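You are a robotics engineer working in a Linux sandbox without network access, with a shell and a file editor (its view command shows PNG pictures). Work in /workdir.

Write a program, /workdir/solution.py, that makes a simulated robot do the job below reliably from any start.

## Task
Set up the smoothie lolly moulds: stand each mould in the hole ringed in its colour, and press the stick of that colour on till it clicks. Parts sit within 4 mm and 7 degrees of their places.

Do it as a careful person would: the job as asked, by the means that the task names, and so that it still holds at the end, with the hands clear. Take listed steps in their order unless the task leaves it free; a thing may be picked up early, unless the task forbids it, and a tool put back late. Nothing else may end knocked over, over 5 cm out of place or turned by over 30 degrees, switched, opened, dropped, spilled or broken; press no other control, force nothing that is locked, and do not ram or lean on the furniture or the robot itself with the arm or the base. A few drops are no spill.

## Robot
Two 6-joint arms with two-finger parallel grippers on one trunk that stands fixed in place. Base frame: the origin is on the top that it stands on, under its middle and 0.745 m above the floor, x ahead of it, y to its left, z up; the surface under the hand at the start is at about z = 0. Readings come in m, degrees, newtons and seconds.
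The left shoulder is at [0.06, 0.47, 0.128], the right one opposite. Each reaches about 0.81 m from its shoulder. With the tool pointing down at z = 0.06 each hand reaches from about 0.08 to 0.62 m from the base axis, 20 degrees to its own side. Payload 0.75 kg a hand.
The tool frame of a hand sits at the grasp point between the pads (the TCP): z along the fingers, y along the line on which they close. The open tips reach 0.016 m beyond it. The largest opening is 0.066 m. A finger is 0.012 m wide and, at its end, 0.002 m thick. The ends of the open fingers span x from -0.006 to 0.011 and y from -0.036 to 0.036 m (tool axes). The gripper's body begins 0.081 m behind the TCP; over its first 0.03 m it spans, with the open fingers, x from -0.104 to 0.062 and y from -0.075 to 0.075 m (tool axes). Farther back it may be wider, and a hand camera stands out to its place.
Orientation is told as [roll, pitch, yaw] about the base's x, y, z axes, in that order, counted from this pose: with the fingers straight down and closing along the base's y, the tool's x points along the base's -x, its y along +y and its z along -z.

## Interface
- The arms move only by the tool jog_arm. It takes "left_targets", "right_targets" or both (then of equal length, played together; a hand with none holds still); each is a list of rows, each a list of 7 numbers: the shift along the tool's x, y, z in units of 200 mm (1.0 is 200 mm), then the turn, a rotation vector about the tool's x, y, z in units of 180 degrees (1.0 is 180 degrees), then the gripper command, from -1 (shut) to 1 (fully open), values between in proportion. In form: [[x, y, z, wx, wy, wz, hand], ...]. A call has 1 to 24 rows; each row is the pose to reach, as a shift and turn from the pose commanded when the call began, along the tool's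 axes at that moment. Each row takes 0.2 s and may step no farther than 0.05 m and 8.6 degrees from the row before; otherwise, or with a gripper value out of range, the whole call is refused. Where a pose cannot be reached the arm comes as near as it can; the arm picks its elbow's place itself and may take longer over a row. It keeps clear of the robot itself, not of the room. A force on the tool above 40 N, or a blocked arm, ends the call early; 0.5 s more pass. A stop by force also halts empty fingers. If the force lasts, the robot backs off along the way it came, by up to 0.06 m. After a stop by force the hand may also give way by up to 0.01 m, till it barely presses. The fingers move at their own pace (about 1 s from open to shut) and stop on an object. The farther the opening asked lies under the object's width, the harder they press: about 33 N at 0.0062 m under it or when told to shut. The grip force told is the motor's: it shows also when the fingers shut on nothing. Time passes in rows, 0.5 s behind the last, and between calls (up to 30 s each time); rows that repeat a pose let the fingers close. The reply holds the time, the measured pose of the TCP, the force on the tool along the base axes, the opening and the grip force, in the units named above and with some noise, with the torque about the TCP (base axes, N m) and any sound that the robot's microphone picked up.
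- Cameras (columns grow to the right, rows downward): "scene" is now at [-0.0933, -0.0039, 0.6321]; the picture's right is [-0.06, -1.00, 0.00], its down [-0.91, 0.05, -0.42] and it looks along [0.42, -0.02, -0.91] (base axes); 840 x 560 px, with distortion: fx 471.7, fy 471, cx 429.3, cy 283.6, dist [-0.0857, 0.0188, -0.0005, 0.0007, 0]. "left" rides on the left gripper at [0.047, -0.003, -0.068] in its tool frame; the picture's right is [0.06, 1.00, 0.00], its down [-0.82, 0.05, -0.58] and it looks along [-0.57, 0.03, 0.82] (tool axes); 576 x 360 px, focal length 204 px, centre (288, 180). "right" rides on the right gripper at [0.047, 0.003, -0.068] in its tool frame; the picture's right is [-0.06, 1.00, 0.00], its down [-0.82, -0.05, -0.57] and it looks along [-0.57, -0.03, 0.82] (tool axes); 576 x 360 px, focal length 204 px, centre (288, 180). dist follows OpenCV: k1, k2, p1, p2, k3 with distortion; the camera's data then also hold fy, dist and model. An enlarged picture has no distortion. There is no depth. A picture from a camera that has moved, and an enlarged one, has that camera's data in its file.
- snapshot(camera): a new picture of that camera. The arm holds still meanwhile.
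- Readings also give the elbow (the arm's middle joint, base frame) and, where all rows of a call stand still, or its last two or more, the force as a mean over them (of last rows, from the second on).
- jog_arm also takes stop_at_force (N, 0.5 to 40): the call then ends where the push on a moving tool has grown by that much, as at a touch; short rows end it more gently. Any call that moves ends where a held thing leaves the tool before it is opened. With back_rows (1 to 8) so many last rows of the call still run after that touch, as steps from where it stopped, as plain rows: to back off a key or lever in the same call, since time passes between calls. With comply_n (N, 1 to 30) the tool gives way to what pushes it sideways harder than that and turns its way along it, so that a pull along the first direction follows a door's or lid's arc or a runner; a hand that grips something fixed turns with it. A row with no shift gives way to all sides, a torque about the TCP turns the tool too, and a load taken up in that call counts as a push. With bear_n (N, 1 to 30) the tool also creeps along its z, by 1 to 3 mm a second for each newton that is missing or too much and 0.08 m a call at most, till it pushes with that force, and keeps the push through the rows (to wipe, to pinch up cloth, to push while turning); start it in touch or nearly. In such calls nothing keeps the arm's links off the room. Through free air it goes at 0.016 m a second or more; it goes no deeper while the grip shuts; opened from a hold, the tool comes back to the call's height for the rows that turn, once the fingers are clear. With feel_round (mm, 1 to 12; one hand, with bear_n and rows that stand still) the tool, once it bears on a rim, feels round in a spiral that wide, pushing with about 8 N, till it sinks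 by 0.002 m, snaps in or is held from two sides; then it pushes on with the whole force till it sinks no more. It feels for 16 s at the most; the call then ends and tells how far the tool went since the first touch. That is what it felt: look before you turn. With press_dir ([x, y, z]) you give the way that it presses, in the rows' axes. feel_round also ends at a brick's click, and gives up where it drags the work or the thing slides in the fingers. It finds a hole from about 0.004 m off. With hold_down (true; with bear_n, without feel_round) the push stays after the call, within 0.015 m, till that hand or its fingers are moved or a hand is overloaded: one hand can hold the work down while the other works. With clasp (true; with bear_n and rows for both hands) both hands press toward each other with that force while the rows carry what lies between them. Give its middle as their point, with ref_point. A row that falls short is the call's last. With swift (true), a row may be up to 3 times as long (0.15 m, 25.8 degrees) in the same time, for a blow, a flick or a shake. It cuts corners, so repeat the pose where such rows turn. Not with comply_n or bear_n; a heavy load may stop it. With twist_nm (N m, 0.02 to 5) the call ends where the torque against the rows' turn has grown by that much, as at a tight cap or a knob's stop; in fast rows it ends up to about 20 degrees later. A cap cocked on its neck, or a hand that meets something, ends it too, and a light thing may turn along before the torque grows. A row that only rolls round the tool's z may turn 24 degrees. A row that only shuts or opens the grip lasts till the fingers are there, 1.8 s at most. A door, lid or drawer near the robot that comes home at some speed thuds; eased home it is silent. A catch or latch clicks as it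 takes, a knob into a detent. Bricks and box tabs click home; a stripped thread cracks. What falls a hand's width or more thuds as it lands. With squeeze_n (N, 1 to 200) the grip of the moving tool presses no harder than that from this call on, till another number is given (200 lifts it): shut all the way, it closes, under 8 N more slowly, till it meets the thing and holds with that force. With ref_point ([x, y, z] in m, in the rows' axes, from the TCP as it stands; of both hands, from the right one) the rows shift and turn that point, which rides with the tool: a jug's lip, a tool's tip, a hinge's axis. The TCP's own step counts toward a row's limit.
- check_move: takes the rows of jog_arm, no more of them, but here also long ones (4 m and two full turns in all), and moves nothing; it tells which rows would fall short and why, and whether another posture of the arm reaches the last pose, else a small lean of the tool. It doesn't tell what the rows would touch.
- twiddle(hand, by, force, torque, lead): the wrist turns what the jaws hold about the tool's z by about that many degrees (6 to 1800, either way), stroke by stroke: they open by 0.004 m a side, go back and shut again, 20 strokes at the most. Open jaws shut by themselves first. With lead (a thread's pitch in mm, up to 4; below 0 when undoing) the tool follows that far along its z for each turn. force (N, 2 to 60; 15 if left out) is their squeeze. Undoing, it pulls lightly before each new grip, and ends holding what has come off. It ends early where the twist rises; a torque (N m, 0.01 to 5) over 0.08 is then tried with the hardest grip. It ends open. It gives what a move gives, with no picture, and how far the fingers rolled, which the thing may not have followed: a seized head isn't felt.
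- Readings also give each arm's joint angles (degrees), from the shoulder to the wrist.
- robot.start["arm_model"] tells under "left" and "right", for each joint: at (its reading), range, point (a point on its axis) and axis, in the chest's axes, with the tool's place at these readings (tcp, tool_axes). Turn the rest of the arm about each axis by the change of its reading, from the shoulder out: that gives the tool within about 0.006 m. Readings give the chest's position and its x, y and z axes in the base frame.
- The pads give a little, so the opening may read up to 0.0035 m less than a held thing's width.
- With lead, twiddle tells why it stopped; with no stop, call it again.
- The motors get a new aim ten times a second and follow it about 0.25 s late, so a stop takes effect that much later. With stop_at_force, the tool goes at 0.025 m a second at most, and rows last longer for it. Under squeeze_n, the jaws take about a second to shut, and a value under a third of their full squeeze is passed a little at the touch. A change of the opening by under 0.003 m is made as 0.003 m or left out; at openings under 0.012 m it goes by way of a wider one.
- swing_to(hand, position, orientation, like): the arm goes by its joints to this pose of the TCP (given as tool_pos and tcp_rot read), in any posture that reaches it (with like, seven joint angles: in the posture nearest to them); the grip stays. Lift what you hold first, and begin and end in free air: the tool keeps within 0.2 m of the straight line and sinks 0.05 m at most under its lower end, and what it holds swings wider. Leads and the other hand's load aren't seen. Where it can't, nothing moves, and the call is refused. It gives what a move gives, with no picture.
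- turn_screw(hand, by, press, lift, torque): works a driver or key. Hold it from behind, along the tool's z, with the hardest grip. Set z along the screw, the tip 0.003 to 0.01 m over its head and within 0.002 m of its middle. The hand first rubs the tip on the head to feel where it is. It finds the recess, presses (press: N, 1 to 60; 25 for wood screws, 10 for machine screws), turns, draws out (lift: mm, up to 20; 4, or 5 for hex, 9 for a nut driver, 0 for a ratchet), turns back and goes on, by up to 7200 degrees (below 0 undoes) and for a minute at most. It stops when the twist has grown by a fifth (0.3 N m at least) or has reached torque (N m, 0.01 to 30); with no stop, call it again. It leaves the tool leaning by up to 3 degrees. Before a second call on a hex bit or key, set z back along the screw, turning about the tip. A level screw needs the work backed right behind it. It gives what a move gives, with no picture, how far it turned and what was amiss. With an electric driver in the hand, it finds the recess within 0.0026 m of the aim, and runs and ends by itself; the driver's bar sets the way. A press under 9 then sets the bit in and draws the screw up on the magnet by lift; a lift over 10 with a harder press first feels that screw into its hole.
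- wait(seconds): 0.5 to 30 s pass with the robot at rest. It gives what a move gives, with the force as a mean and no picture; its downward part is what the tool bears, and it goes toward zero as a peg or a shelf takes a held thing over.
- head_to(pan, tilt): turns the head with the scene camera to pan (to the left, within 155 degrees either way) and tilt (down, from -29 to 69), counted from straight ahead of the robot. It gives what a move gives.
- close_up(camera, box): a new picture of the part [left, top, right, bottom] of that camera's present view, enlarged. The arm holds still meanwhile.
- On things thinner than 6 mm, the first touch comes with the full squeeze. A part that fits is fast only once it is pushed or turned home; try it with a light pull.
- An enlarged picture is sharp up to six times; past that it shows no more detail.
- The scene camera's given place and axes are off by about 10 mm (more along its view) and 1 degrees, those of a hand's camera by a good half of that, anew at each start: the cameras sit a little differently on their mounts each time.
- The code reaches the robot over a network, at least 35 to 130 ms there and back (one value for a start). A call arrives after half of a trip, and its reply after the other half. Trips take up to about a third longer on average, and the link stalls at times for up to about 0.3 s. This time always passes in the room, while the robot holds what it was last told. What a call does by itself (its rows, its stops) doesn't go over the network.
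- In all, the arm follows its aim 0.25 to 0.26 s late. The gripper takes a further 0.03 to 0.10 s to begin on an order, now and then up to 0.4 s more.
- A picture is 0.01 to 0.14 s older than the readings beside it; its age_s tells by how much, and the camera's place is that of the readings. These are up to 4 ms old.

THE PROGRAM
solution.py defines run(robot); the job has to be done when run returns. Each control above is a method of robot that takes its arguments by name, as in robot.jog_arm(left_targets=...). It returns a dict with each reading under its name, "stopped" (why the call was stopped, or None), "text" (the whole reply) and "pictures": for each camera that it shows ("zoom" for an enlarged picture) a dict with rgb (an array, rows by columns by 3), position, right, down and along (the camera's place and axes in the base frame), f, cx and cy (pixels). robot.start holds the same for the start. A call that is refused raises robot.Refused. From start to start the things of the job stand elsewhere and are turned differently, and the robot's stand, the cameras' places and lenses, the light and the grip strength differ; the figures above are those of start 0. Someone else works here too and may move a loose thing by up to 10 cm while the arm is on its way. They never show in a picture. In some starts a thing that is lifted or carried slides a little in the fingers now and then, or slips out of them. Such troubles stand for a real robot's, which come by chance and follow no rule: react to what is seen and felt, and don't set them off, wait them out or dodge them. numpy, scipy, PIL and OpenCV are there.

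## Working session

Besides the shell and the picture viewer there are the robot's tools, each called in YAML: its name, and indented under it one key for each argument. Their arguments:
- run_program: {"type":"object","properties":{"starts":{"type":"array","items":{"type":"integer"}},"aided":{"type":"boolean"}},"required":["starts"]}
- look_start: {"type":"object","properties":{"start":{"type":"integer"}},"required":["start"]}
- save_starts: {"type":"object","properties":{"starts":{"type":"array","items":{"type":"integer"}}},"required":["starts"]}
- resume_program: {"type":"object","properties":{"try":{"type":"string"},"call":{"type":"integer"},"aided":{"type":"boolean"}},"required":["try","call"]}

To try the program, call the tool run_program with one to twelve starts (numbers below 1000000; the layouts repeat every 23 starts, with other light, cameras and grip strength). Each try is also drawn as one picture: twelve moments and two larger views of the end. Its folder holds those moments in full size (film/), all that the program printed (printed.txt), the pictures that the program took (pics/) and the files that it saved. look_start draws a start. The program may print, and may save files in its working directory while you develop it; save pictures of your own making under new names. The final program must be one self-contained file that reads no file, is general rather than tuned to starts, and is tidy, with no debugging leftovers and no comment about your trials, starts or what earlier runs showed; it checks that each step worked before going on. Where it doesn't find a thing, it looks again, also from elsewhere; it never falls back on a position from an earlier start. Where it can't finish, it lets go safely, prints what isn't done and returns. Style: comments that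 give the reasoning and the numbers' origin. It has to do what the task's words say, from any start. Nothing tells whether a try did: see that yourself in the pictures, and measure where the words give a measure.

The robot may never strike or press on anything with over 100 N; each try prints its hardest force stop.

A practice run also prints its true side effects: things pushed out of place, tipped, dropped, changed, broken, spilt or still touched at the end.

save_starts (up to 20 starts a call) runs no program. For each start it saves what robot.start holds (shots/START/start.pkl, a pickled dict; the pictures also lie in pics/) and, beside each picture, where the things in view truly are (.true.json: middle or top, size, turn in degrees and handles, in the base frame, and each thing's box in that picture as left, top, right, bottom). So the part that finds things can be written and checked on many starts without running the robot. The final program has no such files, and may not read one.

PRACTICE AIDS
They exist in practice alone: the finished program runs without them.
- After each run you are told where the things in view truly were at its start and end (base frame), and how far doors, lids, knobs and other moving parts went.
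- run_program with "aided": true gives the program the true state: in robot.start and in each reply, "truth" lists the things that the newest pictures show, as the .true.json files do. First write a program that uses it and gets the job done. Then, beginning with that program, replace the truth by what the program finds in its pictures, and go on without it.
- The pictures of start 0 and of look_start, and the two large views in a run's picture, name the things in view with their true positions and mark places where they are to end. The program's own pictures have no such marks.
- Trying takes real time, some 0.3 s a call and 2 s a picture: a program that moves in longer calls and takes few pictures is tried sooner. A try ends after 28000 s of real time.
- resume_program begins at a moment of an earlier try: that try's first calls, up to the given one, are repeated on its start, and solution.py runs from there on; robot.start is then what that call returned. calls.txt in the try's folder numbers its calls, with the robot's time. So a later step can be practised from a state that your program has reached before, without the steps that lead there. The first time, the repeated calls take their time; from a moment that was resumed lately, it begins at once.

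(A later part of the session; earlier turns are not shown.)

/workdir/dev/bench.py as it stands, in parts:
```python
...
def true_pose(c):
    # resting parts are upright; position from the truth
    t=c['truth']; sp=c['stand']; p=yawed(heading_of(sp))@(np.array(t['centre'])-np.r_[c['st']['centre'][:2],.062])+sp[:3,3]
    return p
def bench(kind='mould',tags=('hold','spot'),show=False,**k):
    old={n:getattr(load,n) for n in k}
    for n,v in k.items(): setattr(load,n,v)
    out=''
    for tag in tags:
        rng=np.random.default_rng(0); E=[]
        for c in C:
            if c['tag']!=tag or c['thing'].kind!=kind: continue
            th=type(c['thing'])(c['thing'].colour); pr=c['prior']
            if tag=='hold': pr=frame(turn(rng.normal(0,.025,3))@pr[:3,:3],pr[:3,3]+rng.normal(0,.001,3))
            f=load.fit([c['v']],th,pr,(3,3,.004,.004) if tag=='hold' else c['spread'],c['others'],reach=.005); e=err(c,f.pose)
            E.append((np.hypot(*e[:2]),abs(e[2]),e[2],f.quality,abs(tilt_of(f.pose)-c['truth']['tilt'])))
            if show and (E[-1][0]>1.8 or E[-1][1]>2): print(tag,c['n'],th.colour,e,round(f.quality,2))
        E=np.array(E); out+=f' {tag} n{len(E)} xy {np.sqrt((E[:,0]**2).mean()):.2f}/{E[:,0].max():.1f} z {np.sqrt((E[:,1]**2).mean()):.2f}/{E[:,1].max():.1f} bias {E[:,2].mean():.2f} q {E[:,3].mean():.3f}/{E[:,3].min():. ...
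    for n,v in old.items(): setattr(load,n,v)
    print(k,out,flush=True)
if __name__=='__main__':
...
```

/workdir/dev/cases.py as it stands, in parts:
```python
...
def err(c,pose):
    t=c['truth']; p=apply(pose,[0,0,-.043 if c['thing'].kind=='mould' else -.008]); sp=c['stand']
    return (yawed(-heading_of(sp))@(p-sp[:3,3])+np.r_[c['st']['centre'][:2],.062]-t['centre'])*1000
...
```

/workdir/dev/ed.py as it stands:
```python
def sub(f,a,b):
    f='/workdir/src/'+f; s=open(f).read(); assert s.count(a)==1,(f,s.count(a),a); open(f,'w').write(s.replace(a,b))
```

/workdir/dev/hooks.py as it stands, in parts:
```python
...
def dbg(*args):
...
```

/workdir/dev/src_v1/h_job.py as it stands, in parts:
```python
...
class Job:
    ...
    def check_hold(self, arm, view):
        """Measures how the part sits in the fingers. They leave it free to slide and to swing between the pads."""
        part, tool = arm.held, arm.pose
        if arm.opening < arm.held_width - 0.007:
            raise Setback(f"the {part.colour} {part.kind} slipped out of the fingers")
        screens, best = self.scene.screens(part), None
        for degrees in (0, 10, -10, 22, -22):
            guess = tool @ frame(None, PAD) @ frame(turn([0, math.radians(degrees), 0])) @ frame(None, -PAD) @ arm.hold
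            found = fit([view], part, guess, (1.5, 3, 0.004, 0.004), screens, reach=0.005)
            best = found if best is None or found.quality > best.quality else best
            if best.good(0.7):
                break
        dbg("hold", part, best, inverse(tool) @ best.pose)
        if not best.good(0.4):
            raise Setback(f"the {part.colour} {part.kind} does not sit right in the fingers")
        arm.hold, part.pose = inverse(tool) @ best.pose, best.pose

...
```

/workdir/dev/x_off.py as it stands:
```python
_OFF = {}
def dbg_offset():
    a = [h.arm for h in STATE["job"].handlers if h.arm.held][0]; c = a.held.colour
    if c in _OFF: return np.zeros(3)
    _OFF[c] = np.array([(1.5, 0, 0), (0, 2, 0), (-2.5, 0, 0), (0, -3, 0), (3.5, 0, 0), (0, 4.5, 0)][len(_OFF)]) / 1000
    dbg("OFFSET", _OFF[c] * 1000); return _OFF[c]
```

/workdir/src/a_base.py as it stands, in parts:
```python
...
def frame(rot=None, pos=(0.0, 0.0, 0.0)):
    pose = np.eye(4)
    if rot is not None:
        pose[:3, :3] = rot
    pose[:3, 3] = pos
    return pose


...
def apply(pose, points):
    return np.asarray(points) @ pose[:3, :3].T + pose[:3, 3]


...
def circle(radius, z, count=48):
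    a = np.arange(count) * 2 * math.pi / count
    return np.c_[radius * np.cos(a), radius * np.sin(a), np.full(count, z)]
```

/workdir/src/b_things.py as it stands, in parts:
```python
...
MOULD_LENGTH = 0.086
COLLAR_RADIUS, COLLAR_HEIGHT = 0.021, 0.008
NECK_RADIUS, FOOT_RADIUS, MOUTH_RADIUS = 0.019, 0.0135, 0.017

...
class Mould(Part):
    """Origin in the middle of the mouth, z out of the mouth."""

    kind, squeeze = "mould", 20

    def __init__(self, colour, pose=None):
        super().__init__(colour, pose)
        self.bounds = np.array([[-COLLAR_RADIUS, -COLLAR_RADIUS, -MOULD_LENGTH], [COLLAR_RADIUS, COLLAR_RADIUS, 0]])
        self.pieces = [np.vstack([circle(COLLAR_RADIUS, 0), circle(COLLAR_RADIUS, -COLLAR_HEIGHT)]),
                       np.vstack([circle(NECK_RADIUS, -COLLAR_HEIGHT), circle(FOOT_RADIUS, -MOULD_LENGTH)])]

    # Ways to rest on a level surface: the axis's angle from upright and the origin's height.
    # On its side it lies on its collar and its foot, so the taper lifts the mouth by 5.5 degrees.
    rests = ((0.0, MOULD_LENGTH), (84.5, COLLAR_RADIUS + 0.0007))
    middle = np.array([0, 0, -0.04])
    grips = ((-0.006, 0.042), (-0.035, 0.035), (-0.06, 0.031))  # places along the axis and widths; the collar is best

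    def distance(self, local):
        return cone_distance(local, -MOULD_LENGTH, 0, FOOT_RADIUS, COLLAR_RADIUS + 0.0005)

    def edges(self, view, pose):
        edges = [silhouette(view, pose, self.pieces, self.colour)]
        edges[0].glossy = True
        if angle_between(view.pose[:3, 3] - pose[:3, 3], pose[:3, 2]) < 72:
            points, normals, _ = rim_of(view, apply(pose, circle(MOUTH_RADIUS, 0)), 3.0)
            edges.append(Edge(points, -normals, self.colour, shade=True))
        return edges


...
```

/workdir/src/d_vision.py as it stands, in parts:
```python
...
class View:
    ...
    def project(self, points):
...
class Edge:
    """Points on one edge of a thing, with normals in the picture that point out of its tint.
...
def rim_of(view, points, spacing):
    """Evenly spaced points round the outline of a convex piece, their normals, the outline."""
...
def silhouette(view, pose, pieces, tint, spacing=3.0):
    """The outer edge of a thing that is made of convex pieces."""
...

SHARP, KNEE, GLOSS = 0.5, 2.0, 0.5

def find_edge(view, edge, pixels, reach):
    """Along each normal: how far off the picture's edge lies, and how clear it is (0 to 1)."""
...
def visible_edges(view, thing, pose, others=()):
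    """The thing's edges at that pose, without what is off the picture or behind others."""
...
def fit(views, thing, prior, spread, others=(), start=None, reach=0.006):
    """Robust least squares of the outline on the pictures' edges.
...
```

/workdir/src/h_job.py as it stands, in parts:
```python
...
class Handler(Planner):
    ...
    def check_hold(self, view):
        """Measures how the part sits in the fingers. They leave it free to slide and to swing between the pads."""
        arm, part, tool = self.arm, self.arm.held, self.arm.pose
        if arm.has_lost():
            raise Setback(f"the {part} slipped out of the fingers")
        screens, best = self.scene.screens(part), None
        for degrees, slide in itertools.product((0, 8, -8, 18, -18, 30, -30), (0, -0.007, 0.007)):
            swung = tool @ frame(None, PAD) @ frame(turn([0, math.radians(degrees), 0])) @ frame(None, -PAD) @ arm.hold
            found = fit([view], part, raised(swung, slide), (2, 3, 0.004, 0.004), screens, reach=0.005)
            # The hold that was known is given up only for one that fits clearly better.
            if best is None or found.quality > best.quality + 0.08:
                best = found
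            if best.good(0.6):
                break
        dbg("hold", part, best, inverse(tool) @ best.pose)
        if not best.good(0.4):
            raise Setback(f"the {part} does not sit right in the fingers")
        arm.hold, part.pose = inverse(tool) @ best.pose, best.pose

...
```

View /tmp/show.png

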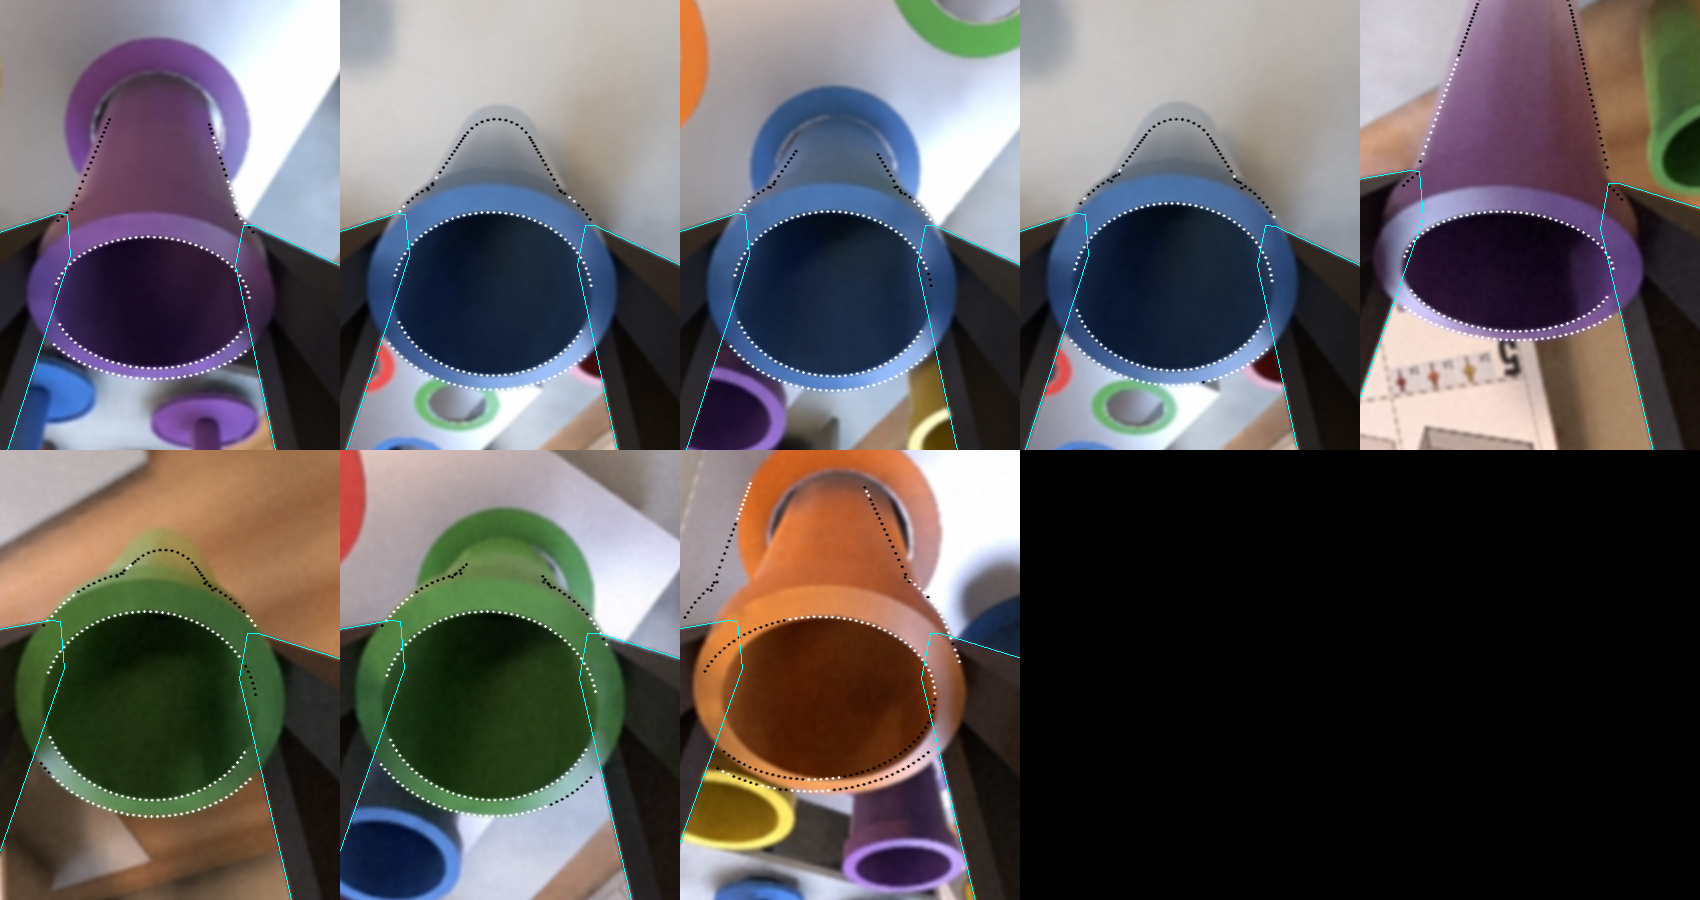

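```bash
cd /workdir/dev && cat > b1.py <<'E'
from bench import *
class M(Mould):
    P=dict(f=0,h=.007,neck=.019,foot=.0135,mr=.017,mz=0,R=.021)
    def __init__(s,c,p=None):
        _M.__init__(s,c,p); P=M.P
        s.pieces=[np.vstack([circle(P['R']-P['f'],0),circle(P['R'],-P['f']-1e-5),circle(P['R'],-P['h'])]),np.vstack([circle(P['neck'],-P['h']),circle(P['foot'],-.086)])]
    def edges(s,view,pose):
        e=[silhouette(view,pose,s.pieces,s.colour)]; e[0].glossy=True
        p,n,_=rim_of(view,apply(pose,circle(M.P['mr'],M.P['mz'])),3.0); return e+[Edge(p,-n,s.colour,shade=True)]
_M=Mould
H=[c for c in C if c['thing'].kind=='mould' and c['truth']['tilt']==0]
for c in H: c['up']=frame(None,true_pose(c)+[0,0,.043])
def cost(P):
    M.P=P; out={'hold':[],'spot':[]}
    for c in H:
        th=M(c['thing'].colour); f=fit([c['v']],th,c['up'],(.15,3,.004,.004),c['others'],reach=.002); tot=0;n=0
        for e in visible_edges(c['v'],th,f.pose,c['others']):
            o,w,t=find_edge(c['v'],e,c['v'].project(e.points),3); tot+=(w*np.exp(-o**2/.8)).sum(); n+=len(w)
        out[c['tag']].append((tot/n,err(c,f.pose)[2]))
    return np.mean(out['hold'],0),np.mean(out['spot'],0)
P=dict(M.P); np.set_printoptions(precision=3); print(len(H),cost(P))
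for k,vals in dict(f=(0,.0005,.001,.0015),h=(.004,.005,.006,.007,.008),mr=(.0165,.0168,.017,.0172),mz=(0,-.0005,-.001),neck=(.0185,.019,.0195,.02),foot=(.013,.0135,.014,.0145,.015)).items():
    res=[(v,cost(dict(P,**{k:v}))) for v in vals]
    print(k,' '.join(f'{v*1000:.1f}:{a[0]:.3f}/{b[0]:.3f}({a[1]:.1f},{b[1]:.1f})' for v,(a,b) in res),flush=True)
    P[k]=max(res,key=lambda r:r[1][0][0]+r[1][1][0])[0]
print(P)
E
time python3 b1.py
```

```text
66 (array([0.537, 0.483]), array([0.71 , 1.025]))
f 0.0:0.537/0.710(0.5,1.0) 0.5:0.471/0.666(0.6,1.4) 1.0:0.428/0.606(0.5,1.6) 1.5:0.426/0.560(0.3,1.3)
h 4.0:0.502/0.704(0.6,1.0) 5.0:0.511/0.704(0.6,1.0) 6.0:0.523/0.707(0.6,1.0) 7.0:0.537/0.710(0.5,1.0) 8.0:0.533/0.710(0.4,1.0)
mr 16.5:0.529/0.636(1.4,2.7) 16.8:0.554/0.727(0.8,1.7) 17.0:0.537/0.710(0.5,1.0) 17.2:0.485/0.636(0.1,0.3)
mz 0.0:0.554/0.727(0.8,1.7) -0.5:0.518/0.707(0.8,1.9) -1.0:0.442/0.651(1.1,2.1)
neck 18.5:0.545/0.729(0.9,1.7) 19.0:0.554/0.727(0.8,1.7) 19.5:0.551/0.727(0.8,1.7) 20.0:0.542/0.715(0.8,1.7)
foot 13.0:0.529/0.723(0.8,1.7) 13.5:0.554/0.727(0.8,1.7) 14.0:0.581/0.742(0.8,1.7) 14.5:0.578/0.754(0.7,1.7) 15.0:0.537/0.745(0.6,1.6)
{'f': 0, 'h': 0.007, 'neck': 0.019, 'foot': 0.0145, 'mr': 0.0168, 'mz': 0, 'R': 0.021}
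real	1m21.009s
user	1m13.414s
sys	0m0.728s
```

```bash
cd /workdir/dev && python3 - <<'E'
from ed import sub
sub('b_things.py','COLLAR_RADIUS, COLLAR_HEIGHT = 0.021, 0.008','COLLAR_RADIUS, COLLAR_HEIGHT = 0.0212, 0.007')
sub('b_things.py','0.019, 0.0135, 0.017','0.0192, 0.0143, 0.017')
sub('b_things.py','(84.5, COLLAR_RADIUS + 0.0007)','(85.0, COLLAR_RADIUS + 0.0004)')
sub('b_things.py','by 5.5 degrees','by 5 degrees')
s=open('bench.py').read().replace("def bench(kind='mould',tags=('hold','spot'),show=False,**k):","def bench(kind='mould',tags=('hold','spot'),show=False,tilt=3,reach=.005,noise=1,**k):").replace("(3,3,.004,.004) if","(tilt,3,.004,.004) if").replace("reach=.005); e","reach=reach); e").replace("rng.normal(0,.025,3)","rng.normal(0,.025*noise,3)").replace("rng.normal(0,.001,3)","rng.normal(0,.001*noise,3)").replace("print(k,out","print(k,tilt,reach,noise,out")
open('bench.py','w').write(s)
E
cat > b1.py <<'E'
from bench import *
bench()
bench(tags=('hold',),GLOSS=.8)
bench(tags=('hold',),GLOSS=.8,KNEE=1)
bench(tags=('hold',),GLOSS=.8,KNEE=.5)
bench(tags=('hold',),GLOSS=.6,KNEE=1)
bench(tags=('hold',),GLOSS=.6,KNEE=1,reach=.003)
bench(tags=('hold',),GLOSS=.6,KNEE=1,tilt=1.5)
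bench(GLOSS=.6,KNEE=1,SHARP=.3)
bench('stick',GLOSS=.6,KNEE=1,show=True)
bench('stick',GLOSS=.6,KNEE=1,SHARP=.3)
E
time python3 b1.py
```

```text
{} 3 0.005 1  hold n54 xy 1.53/5.5 z 0.65/2.6 bias -0.05 q 0.760/0.42 tilt 0.57 | spot n54 xy 0.52/0.9 z 0.77/1.4 bias 0.70 q 0.885/0.69 tilt 0.35 |
{'GLOSS': 0.8} 3 0.005 1  hold n54 xy 1.62/8.2 z 0.60/2.1 bias 0.04 q 0.758/0.38 tilt 0.53 |
{'GLOSS': 0.8, 'KNEE': 1} 3 0.005 1  hold n54 xy 1.61/8.1 z 0.59/2.0 bias 0.03 q 0.763/0.40 tilt 0.54 |
{'GLOSS': 0.8, 'KNEE': 0.5} 3 0.005 1  hold n54 xy 1.55/6.3 z 0.75/3.9 bias 0.02 q 0.768/0.41 tilt 0.54 |
{'GLOSS': 0.6, 'KNEE': 1} 3 0.005 1  hold n54 xy 1.56/6.3 z 0.76/3.9 bias -0.01 q 0.763/0.40 tilt 0.57 |
{'GLOSS': 0.6, 'KNEE': 1} 3 0.003 1  hold n54 xy 1.83/8.5 z 0.87/4.7 bias -0.07 q 0.762/0.36 tilt 0.64 |
{'GLOSS': 0.6, 'KNEE': 1} 1.5 0.005 1  hold n54 xy 1.42/4.4 z 0.70/3.4 bias -0.00 q 0.765/0.48 tilt 0.48 |
{'GLOSS': 0.6, 'KNEE': 1, 'SHARP': 0.3} 3 0.005 1  hold n54 xy 1.60/6.1 z 0.76/4.0 bias -0.02 q 0.773/0.47 tilt 0.58 | spot n54 xy 0.52/0.9 z 0.78/1.4 bias 0.71 q 0.892/0.70 tilt 0.35 |
spot 219 green [ 0.1  3.3 -4.3] 0.66
spot 227 green [ 0.8  1.3 -3.5] 0.66
{'GLOSS': 0.6, 'KNEE': 1} 3 0.005 1  hold n7 xy 0.69/1.4 z 0.79/1.2 bias -0.67 q 0.748/0.66 tilt 0.64 | spot n4 xy 1.83/3.3 z 2.84/4.3 bias -2.31 q 0.665/0.59 tilt 0.30 |
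{'GLOSS': 0.6, 'KNEE': 1, 'SHARP': 0.3} 3 0.005 1  hold n7 xy 0.69/1.4 z 0.78/1.2 bias -0.66 q 0.757/0.66 tilt 0.63 | spot n4 xy 0.82/1.5 z 1.91/3.5 bias -1.48 q 0.738/0.66 tilt 0.27 |
real	0m38.810s
user	0m35.741s
sys	0m1.036s
```

```bash
cd /workdir/dev && python3 - <<'E'
from ed import sub
sub('d_vision.py','SHARP, KNEE, GLOSS = 0.5, 2.0, 0.5','SHARP, KNEE, GLOSS = 0.35, 1.5, 0.7')
sub('h_job.py','(2, 3, 0.004, 0.004)','(1.5, 3, 0.004, 0.004)')
E
cd .. && python3 dev/build.py dev/x_off.py
cat > dev/ev.sh <<'E'
grep -E "${2:-SETBACK|OFFSET|entered|pressed|eased|EVENT|carry|END|Trace|Error}" /workdir/runs/0$1_*/dbg.txt | sed 's/left_wrist[^|]*|//; s/left_mean[^|]*|//; s/right_wrist_force[^|]*|//; s/ h0\/l180.0//' | cut -c1-${3:-150}
E
```

```text
1852 lines
```

run_program:
  starts: [12]
  aided: true

```text
start 12: the program ran to its end; ended at 684 s after 488 calls; force stops 0; side effects: none; picture: runs/014_start12/film.png
truly, at the start (base frame, m): red lolly mould middle [0.41, 0.001, 0.055], turned 145.0 degrees; orange lolly mould middle [0.146, 0.198, 0.043], turned -179.0 degrees; yellow lolly mould middle [0.391, -0.137, 0.055], turned -141.0 degrees; green lolly mould middle [0.418, 0.213, 0.055], turned -4.0 degrees; blue lolly mould middle [0.275, 0.129, 0.055], turned -115.0 degrees; purple lolly mould middle [0.33, 0.293, 0.018], turned -10.0 degrees; red lolly stick middle [0.296, -0.335, 0.076], turned -102.0 degrees; orange lolly stick middle [0.371, -0.335, 0.076], turned -79.0 degrees; yellow lolly stick middle [0.221, -0.255, 0.076], turned -86.0 degrees; green lolly stick middle [0.221, -0.335, 0.076], turned -93.0 degrees; blue lolly stick middle [0.296, -0.255, 0.076], turned -100.0 degrees; purple lolly stick middle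 [0.371, -0.255, 0.076], turned -77.0 degrees; lolly stand middle [0.276, -0.08, 0.037], turned -90.0 degrees; grey drying board middle [0.296, -0.08, 0.039], turned -90.0 degrees; lolly leaflet middle [0.574, -0.061, 0.133], turned -88.0 degrees; green towel middle [0.361, -0.618, 0.021], its own corners [[0.402, -0.706, 0.001], [0.326, -0.705, 0.004], [0.271, -0.676, 0.003], [0.399, -0.542, 0.002]], 21% lying open
truly, at the end (base frame, m): red lolly mould middle [0.242, -0.011, 0.061], turned 129.0 degrees; orange lolly mould middle [0.242, -0.08, 0.061], turned -171.0 degrees; yellow lolly mould middle [0.242, -0.148, 0.061], turned -133.0 degrees; green lolly mould middle [0.31, -0.012, 0.061], turned -33.0 degrees; blue lolly mould middle [0.311, -0.08, 0.061], turned -123.0 degrees; purple lolly mould middle [0.309, -0.149, 0.061], turned 165.0 degrees; red lolly stick middle [0.242, -0.011, 0.097], turned -90.0 degrees; orange lolly stick middle [0.242, -0.08, 0.097], turned -90.0 degrees; yellow lolly stick middle [0.242, -0.148, 0.097], turned -91.0 degrees; green lolly stick middle [0.31, -0.012, 0.097], turned -90.0 degrees; blue lolly stick middle [0.311, -0.08, 0.097], turned -91.0 degrees; purple lolly stick middle [0.309, -0.149, 0.097], turned -90.0 degrees; green towel middle [0.361, -0.618, 0.021], its own corners [[0.402, -0.706, 0.001], [0.326, -0.705, 0.004], [0.271, -0.676, 0.003], [0.399, -0.542, 0.002]], 21% lying open
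the purple mould does not sit right in the fingers
All six moulds stand in their holes, with their sticks clicked on.
```

```bash
cd /workdir; bash dev/ev.sh 14
```

```text
[52 p32] carry purple-mould left 0.9019 [337.2 335.7  23.9] h79/l-35.0 [ 311.2 -145.3  104. ] h0/l-180.0
[64 p36] SETBACK the purple mould does not sit right in the fingers
[96 p58] carry blue-mould left 0.9266 [276.2 129.3  93.3] h-60/l24.0 [311.  -77.3 104. ] h0/l-180.0
[118 p64] carry green-mould left 0.2367 [419.5 214.3  92.9] h-30/l12.0 [310.8  -9.3 104. ] h0/l-180.0
[145 p70] carry yellow-mould right 7.439e-05 [ 393.6 -132.1   92.3] h45/l0.0 [ 243.2 -145.5  104. ] h0/l-180.0
[172 p76] carry orange-mould left 1.098 [145.9 197.4  81.6] h-90/l24.0 [243.  -77.5 104. ] h0/l-180.0
[198 p82] carry red-mould left 0.9303 [411.8   1.9  92.9] h-60/l24.0 [242.8  -9.5 104. ] h0/l-180.0
[238 p88] carry green-stick right 0.5482 [ 223.4 -330.5  106.5] h89/l12.0 [310.5  -8.9 104.7] h0/l-180.0
[256 p93] OFFSET [1.5 0.  0. ]
[262 p93] entered [1. 1. 0.] [-0.3 -0.2  5.3]
[263 p93] EVENT jog_arm clock: 376.5 |    right_mean force: [0.21, 0.58, 12.54] | heard: snap
[263 p93] pressed 12 [-0.3  1.2 -0.7] {'snap'}
[264 p93] eased [-0.5  0.8 -0.5] clock: 379.5 |    right_mean force: [-3.98, -5.87, 4.76]
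[267 p94] carry blue-stick right 0.1227 [ 298.2 -250.   106.3] h85/l0.0 [310.3 -76.7 104.5] h0/l-180.0
[284 p99] OFFSET [0. 2. 0.]
[290 p99] entered [ 0.3 -0.4  1.2] [ 2.3 -1.5  2.9]
[291 p99] EVENT jog_arm clock: 412.6 |    right_mean force: [3.3, 5.94, 10.27] | heard: snap
[291 p99] pressed 12 [ 1.6 -1.3 -0.2] {'snap'}
[292 p99] eased [ 1.3 -1.8  0. ] clock: 415.6 |    right_mean force: [-3.04, -4.35, 3.52]
[295 p100] carry red-stick right 0.1619 [ 298.8 -330.   106.3] h79/l0.0 [243.4  -9.  104.3] h0/l-180.0
[310 p105] OFFSET [-2.5  0.   0. ]
[313 p105] entered [-0.3  0.2  1.4] [-0.5  0.6  3.5]
[314 p105] EVENT jog_arm clock: 445.1 |    right_mean force: [4.15, 8.47, 9.94] | heard: snap
[314 p105] pressed 12 [ 2.5  0.5 -0.3] {'snap'}
[315 p105] eased [1.1 0.3 0.3] clock: 448.1 |    right_mean force: [-1.41, -5.47, 3.76]
[318 p106] carry orange-stick right 0.4318 [ 372.6 -329.7  106.3] h-256/l0.0 [243.1 -77.5 104.6] h0/l-180.0
[333 p111] OFFSET [ 0. -3.  0.]
[339 p111] entered [0.6 0.6 1.9] [-0.1  0.4  4. ]
[340 p111] EVENT jog_arm clock: 482.3 |    right_mean force: [3.16, 7.17, 10.37] | heard: snap
[340 p111] pressed 12 [ 0.3  2.2 -0.1] {'snap'}
[341 p111] eased [-0.1  1.6 -0.1] clock: 485.3 |    right_mean force: [-1.38, -1.44, 3.82]
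[344 p112] carry yellow-stick right 0.1259 [ 222.6 -250.2  106.4] h-263/l0.0 [ 243.9 -144.9  104.5] h0/l-180.0
[359 p117] OFFSET [3.5 0.  0. ]
[365 p117] entered [ 0.2  0.3 -0.3] [1.4 0.8 6.3]
[366 p117] pressed 12 [2.7 1.3 5. ] set()
[367 p117] eased [2.3 0.3 5.4] clock: 518.2 |    right_mean force: [-1.48, -3.42, 4.89]
[375 p118] entered [-0.6  0.1 -0.6] [0.4 0.9 4.4]
[376 p118] EVENT jog_arm clock: 528.9 |    right_mean force: [-0.69, -2.6, 13.14] | heard: snap
[376 p118] pressed 12 [1.3 1.5 0.1] {'snap'}
[377 p118] eased [1.  1.1 0.4] clock: 531.9 |    right_mean force: [-1.79, -3.75, 5.05]
[392 p129] carry purple-mould left 0.8887 [337.  337.1  23.9] h78/l-35.0 [276.4  82.6  98. ]
[414 p134] carry purple-mould right 1.035 [278.1  86.7  93.7] h90/l24.0 [ 311.2 -145.3  104. ] h0/l-180.0
[443 p140] carry purple-stick right 0.347 [ 372.4 -249.7  106.2] h-254/l0.0 [ 311.5 -146.4  104.6] h0/l-180.0
[460 p145] OFFSET [0.  4.5 0. ]
[464 p145] entered [0.1 0.4 0.2] [0.6 1.  6. ]
[465 p145] pressed 12 [0.9 4.6 5.3] set()
[466 p145] eased [0.9 1.1 5.5] clock: 659.7 |    right_mean force: [-1.97, -2.16, 5.37]
[474 p146] entered [ 0.4 -0.5  0.2] [-1.1  0.3  3.7]
[475 p146] EVENT jog_arm clock: 670.5 |    right_mean force: [0.56, 1.16, 13.07] | heard: snap
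[475 p146] pressed 12 [ 0.8  1.7 -0.2] {'snap'}
[476 p146] eased [-0.7  0.4 -0.4] clock: 673.5 |    right_mean force: [-2.71, -3.35, 4.8]
[488 p154] END cpu 67.61 clock 682.5
```

```bash
cd /workdir; sed -n '/^\[52 /,/^\[96 /p' runs/014_start12/dbg.txt | cut -c1-150; grep -E "^\[(37[89]|38.|39[0-2]) " runs/014_start12/dbg.txt | cut -c1-130 | grep -v stick; cd dev; python3 cases.py 14 1.5 100,0,480,300 $(grep -E "(spot|hold) purple-mould" ../runs/014_start12/dbg.txt | head -6 | sed 's/^\[\([0-9]*\).*/\1/')
```

```text
[52 p32] sight left q0.95 n131 q0.95 n131 d[ 0.1 -0.   0.2] tilt0.0
[52 p32] calibrated left [0.2 0.4 0.3 0.5 0.5 0.4 0.2] [-0.2 -0.3  0.4 -0.  -0.7 -2.3  0.2  0.   0.  -1.3  1.7  1.7  0.1  0.1  0.   0.6  0.1 -0. ] [-6
[52 p32] carry purple-mould left 0.9019 [337.2 335.7  23.9] h79/l-35.0 [ 311.2 -145.3  104. ] h0/l-180.0
[54 p33] spot purple-mould q0.90 n100 d[ 0.4  0.7 -0.4] tilt85.2 TRUE-err[-0.5 -0.3 -0.3] t85
[56 p34] spot purple-mould q0.70 n98 d[ 0.1 -0.   0.8] tilt85.7 TRUE-err[-0.2 -0.4  0.9] t85
[58 p34] at grasp [ 0.5 -0.3  0.1]
[59 p34] gripped 0.0389 16.9
[61 p35] hold purple-mould q0.71 n78 d[ 0.2 -0.4 -4. ] tilt85.6 TRUE-err[ 0.2 -0.4 -2.9] t86 [-3.1 -0.1  4.2] h0/l-50.3
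[64 p36] hold purple-mould q0.36 n41 d[ 0.2  1.1 -0.2] tilt0.9 TRUE-err[ 0.5 -3.  -0.8] t1 [-2.2  0.2  3.4] h1/l-50.5
[64 p36] SETBACK the purple mould does not sit right in the fingers
[66 p37] hold purple-mould q0.49 n54 d[-0.1 -0.4 -0.4] tilt0.4 TRUE-err[-0.6 -4.  -0.4] t1 [-3.  -0.1  4.8] h1/l-50.2
[69 p38] hold purple-mould q0.70 n77 d[0.1 0.3 0.3] tilt86.3 TRUE-err[-0.1 -1.1 -2.9] t86 [-3.1 -0.1  4.3] h1/l-50.4
[70 p38] over goal [-0.6 -0.7  1. ]
[72 p38] set down [-0.   0.2  0.5]
[75 p39] spot purple-mould q0.80 n107 d[-0.9  1.8 -1.5] tilt85.0 TRUE-err[ 0.3  0.2 -0.6] t85
[79 p41] confirm purple-stick q0.94 n177 d[ 0.4 -0.1 -0.4] tilt0.5 TRUE-err[ 0.6 -0.2 -1.2] t0
[80 p42] confirm blue-stick q0.93 n169 d[ 0.1 -0.1 -0.2] tilt0.6 TRUE-err[ 0.3 -0.1 -0.9] t0
[81 p43] confirm green-stick q0.97 n182 d[ 0.2 -0.2 -0.4] tilt0.4 TRUE-err[ 0.7 -0.5 -1.4] t0
[82 p44] confirm yellow-stick q0.92 n165 d[ 0.1 -0.1 -0.1] tilt0.5 TRUE-err[ 0.2 -0.1 -0.7] t0
[83 p45] confirm orange-stick q0.95 n187 d[ 0.2 -0.1 -0.3] tilt0.5 TRUE-err[ 0.4 -0.1 -1. ] t0
[84 p46] confirm red-stick q0.94 n179 d[ 0.2 -0.1 -0.2] tilt0.6 TRUE-err[ 0.4 -0.2 -1. ] t0
[85 p47] confirm purple-mould q0.54 n130 d[ 0.2 -0.7  0. ] tilt85.7 TRUE-err[ 0.2 -0.4 -0. ] t85
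[86 p48] confirm blue-mould q0.77 n244 d[-0.1 -0.   0.2] tilt0.2 TRUE-err[-0.2 -0.3  0.4] t0
[87 p49] confirm green-mould q0.73 n246 d[-0.3 -0.1  0.3] tilt0.4 TRUE-err[-0.8 -0.7  0.7] t0
[88 p50] confirm yellow-mould q0.94 n278 d[-0.1  0.1  0.1] tilt0.4 TRUE-err[-0.4 -0.1  0.4] t0
[89 p51] confirm orange-mould q0.88 n275 d[-0.1 -0.1  0.3] tilt0.5 TRUE-err[-0.  -0.4  0.8] t0
[90 p52] confirm red-mould q0.97 n314 d[ 0.3 -0.  -0.3] tilt0.7 TRUE-err[ 0.6 -0.3 -0.5] t0
[96 p58] carry blue-mould left 0.9266 [276.2 129.3  93.3] h-60/l24.0 [311.  -77.3 104. ] h0/l-180.0
[392 p129] carry purple-mould left 0.8887 [337.  337.1  23.9] h78/l-35.0 [276.4  82.6  98. ] h0/l180.0
```

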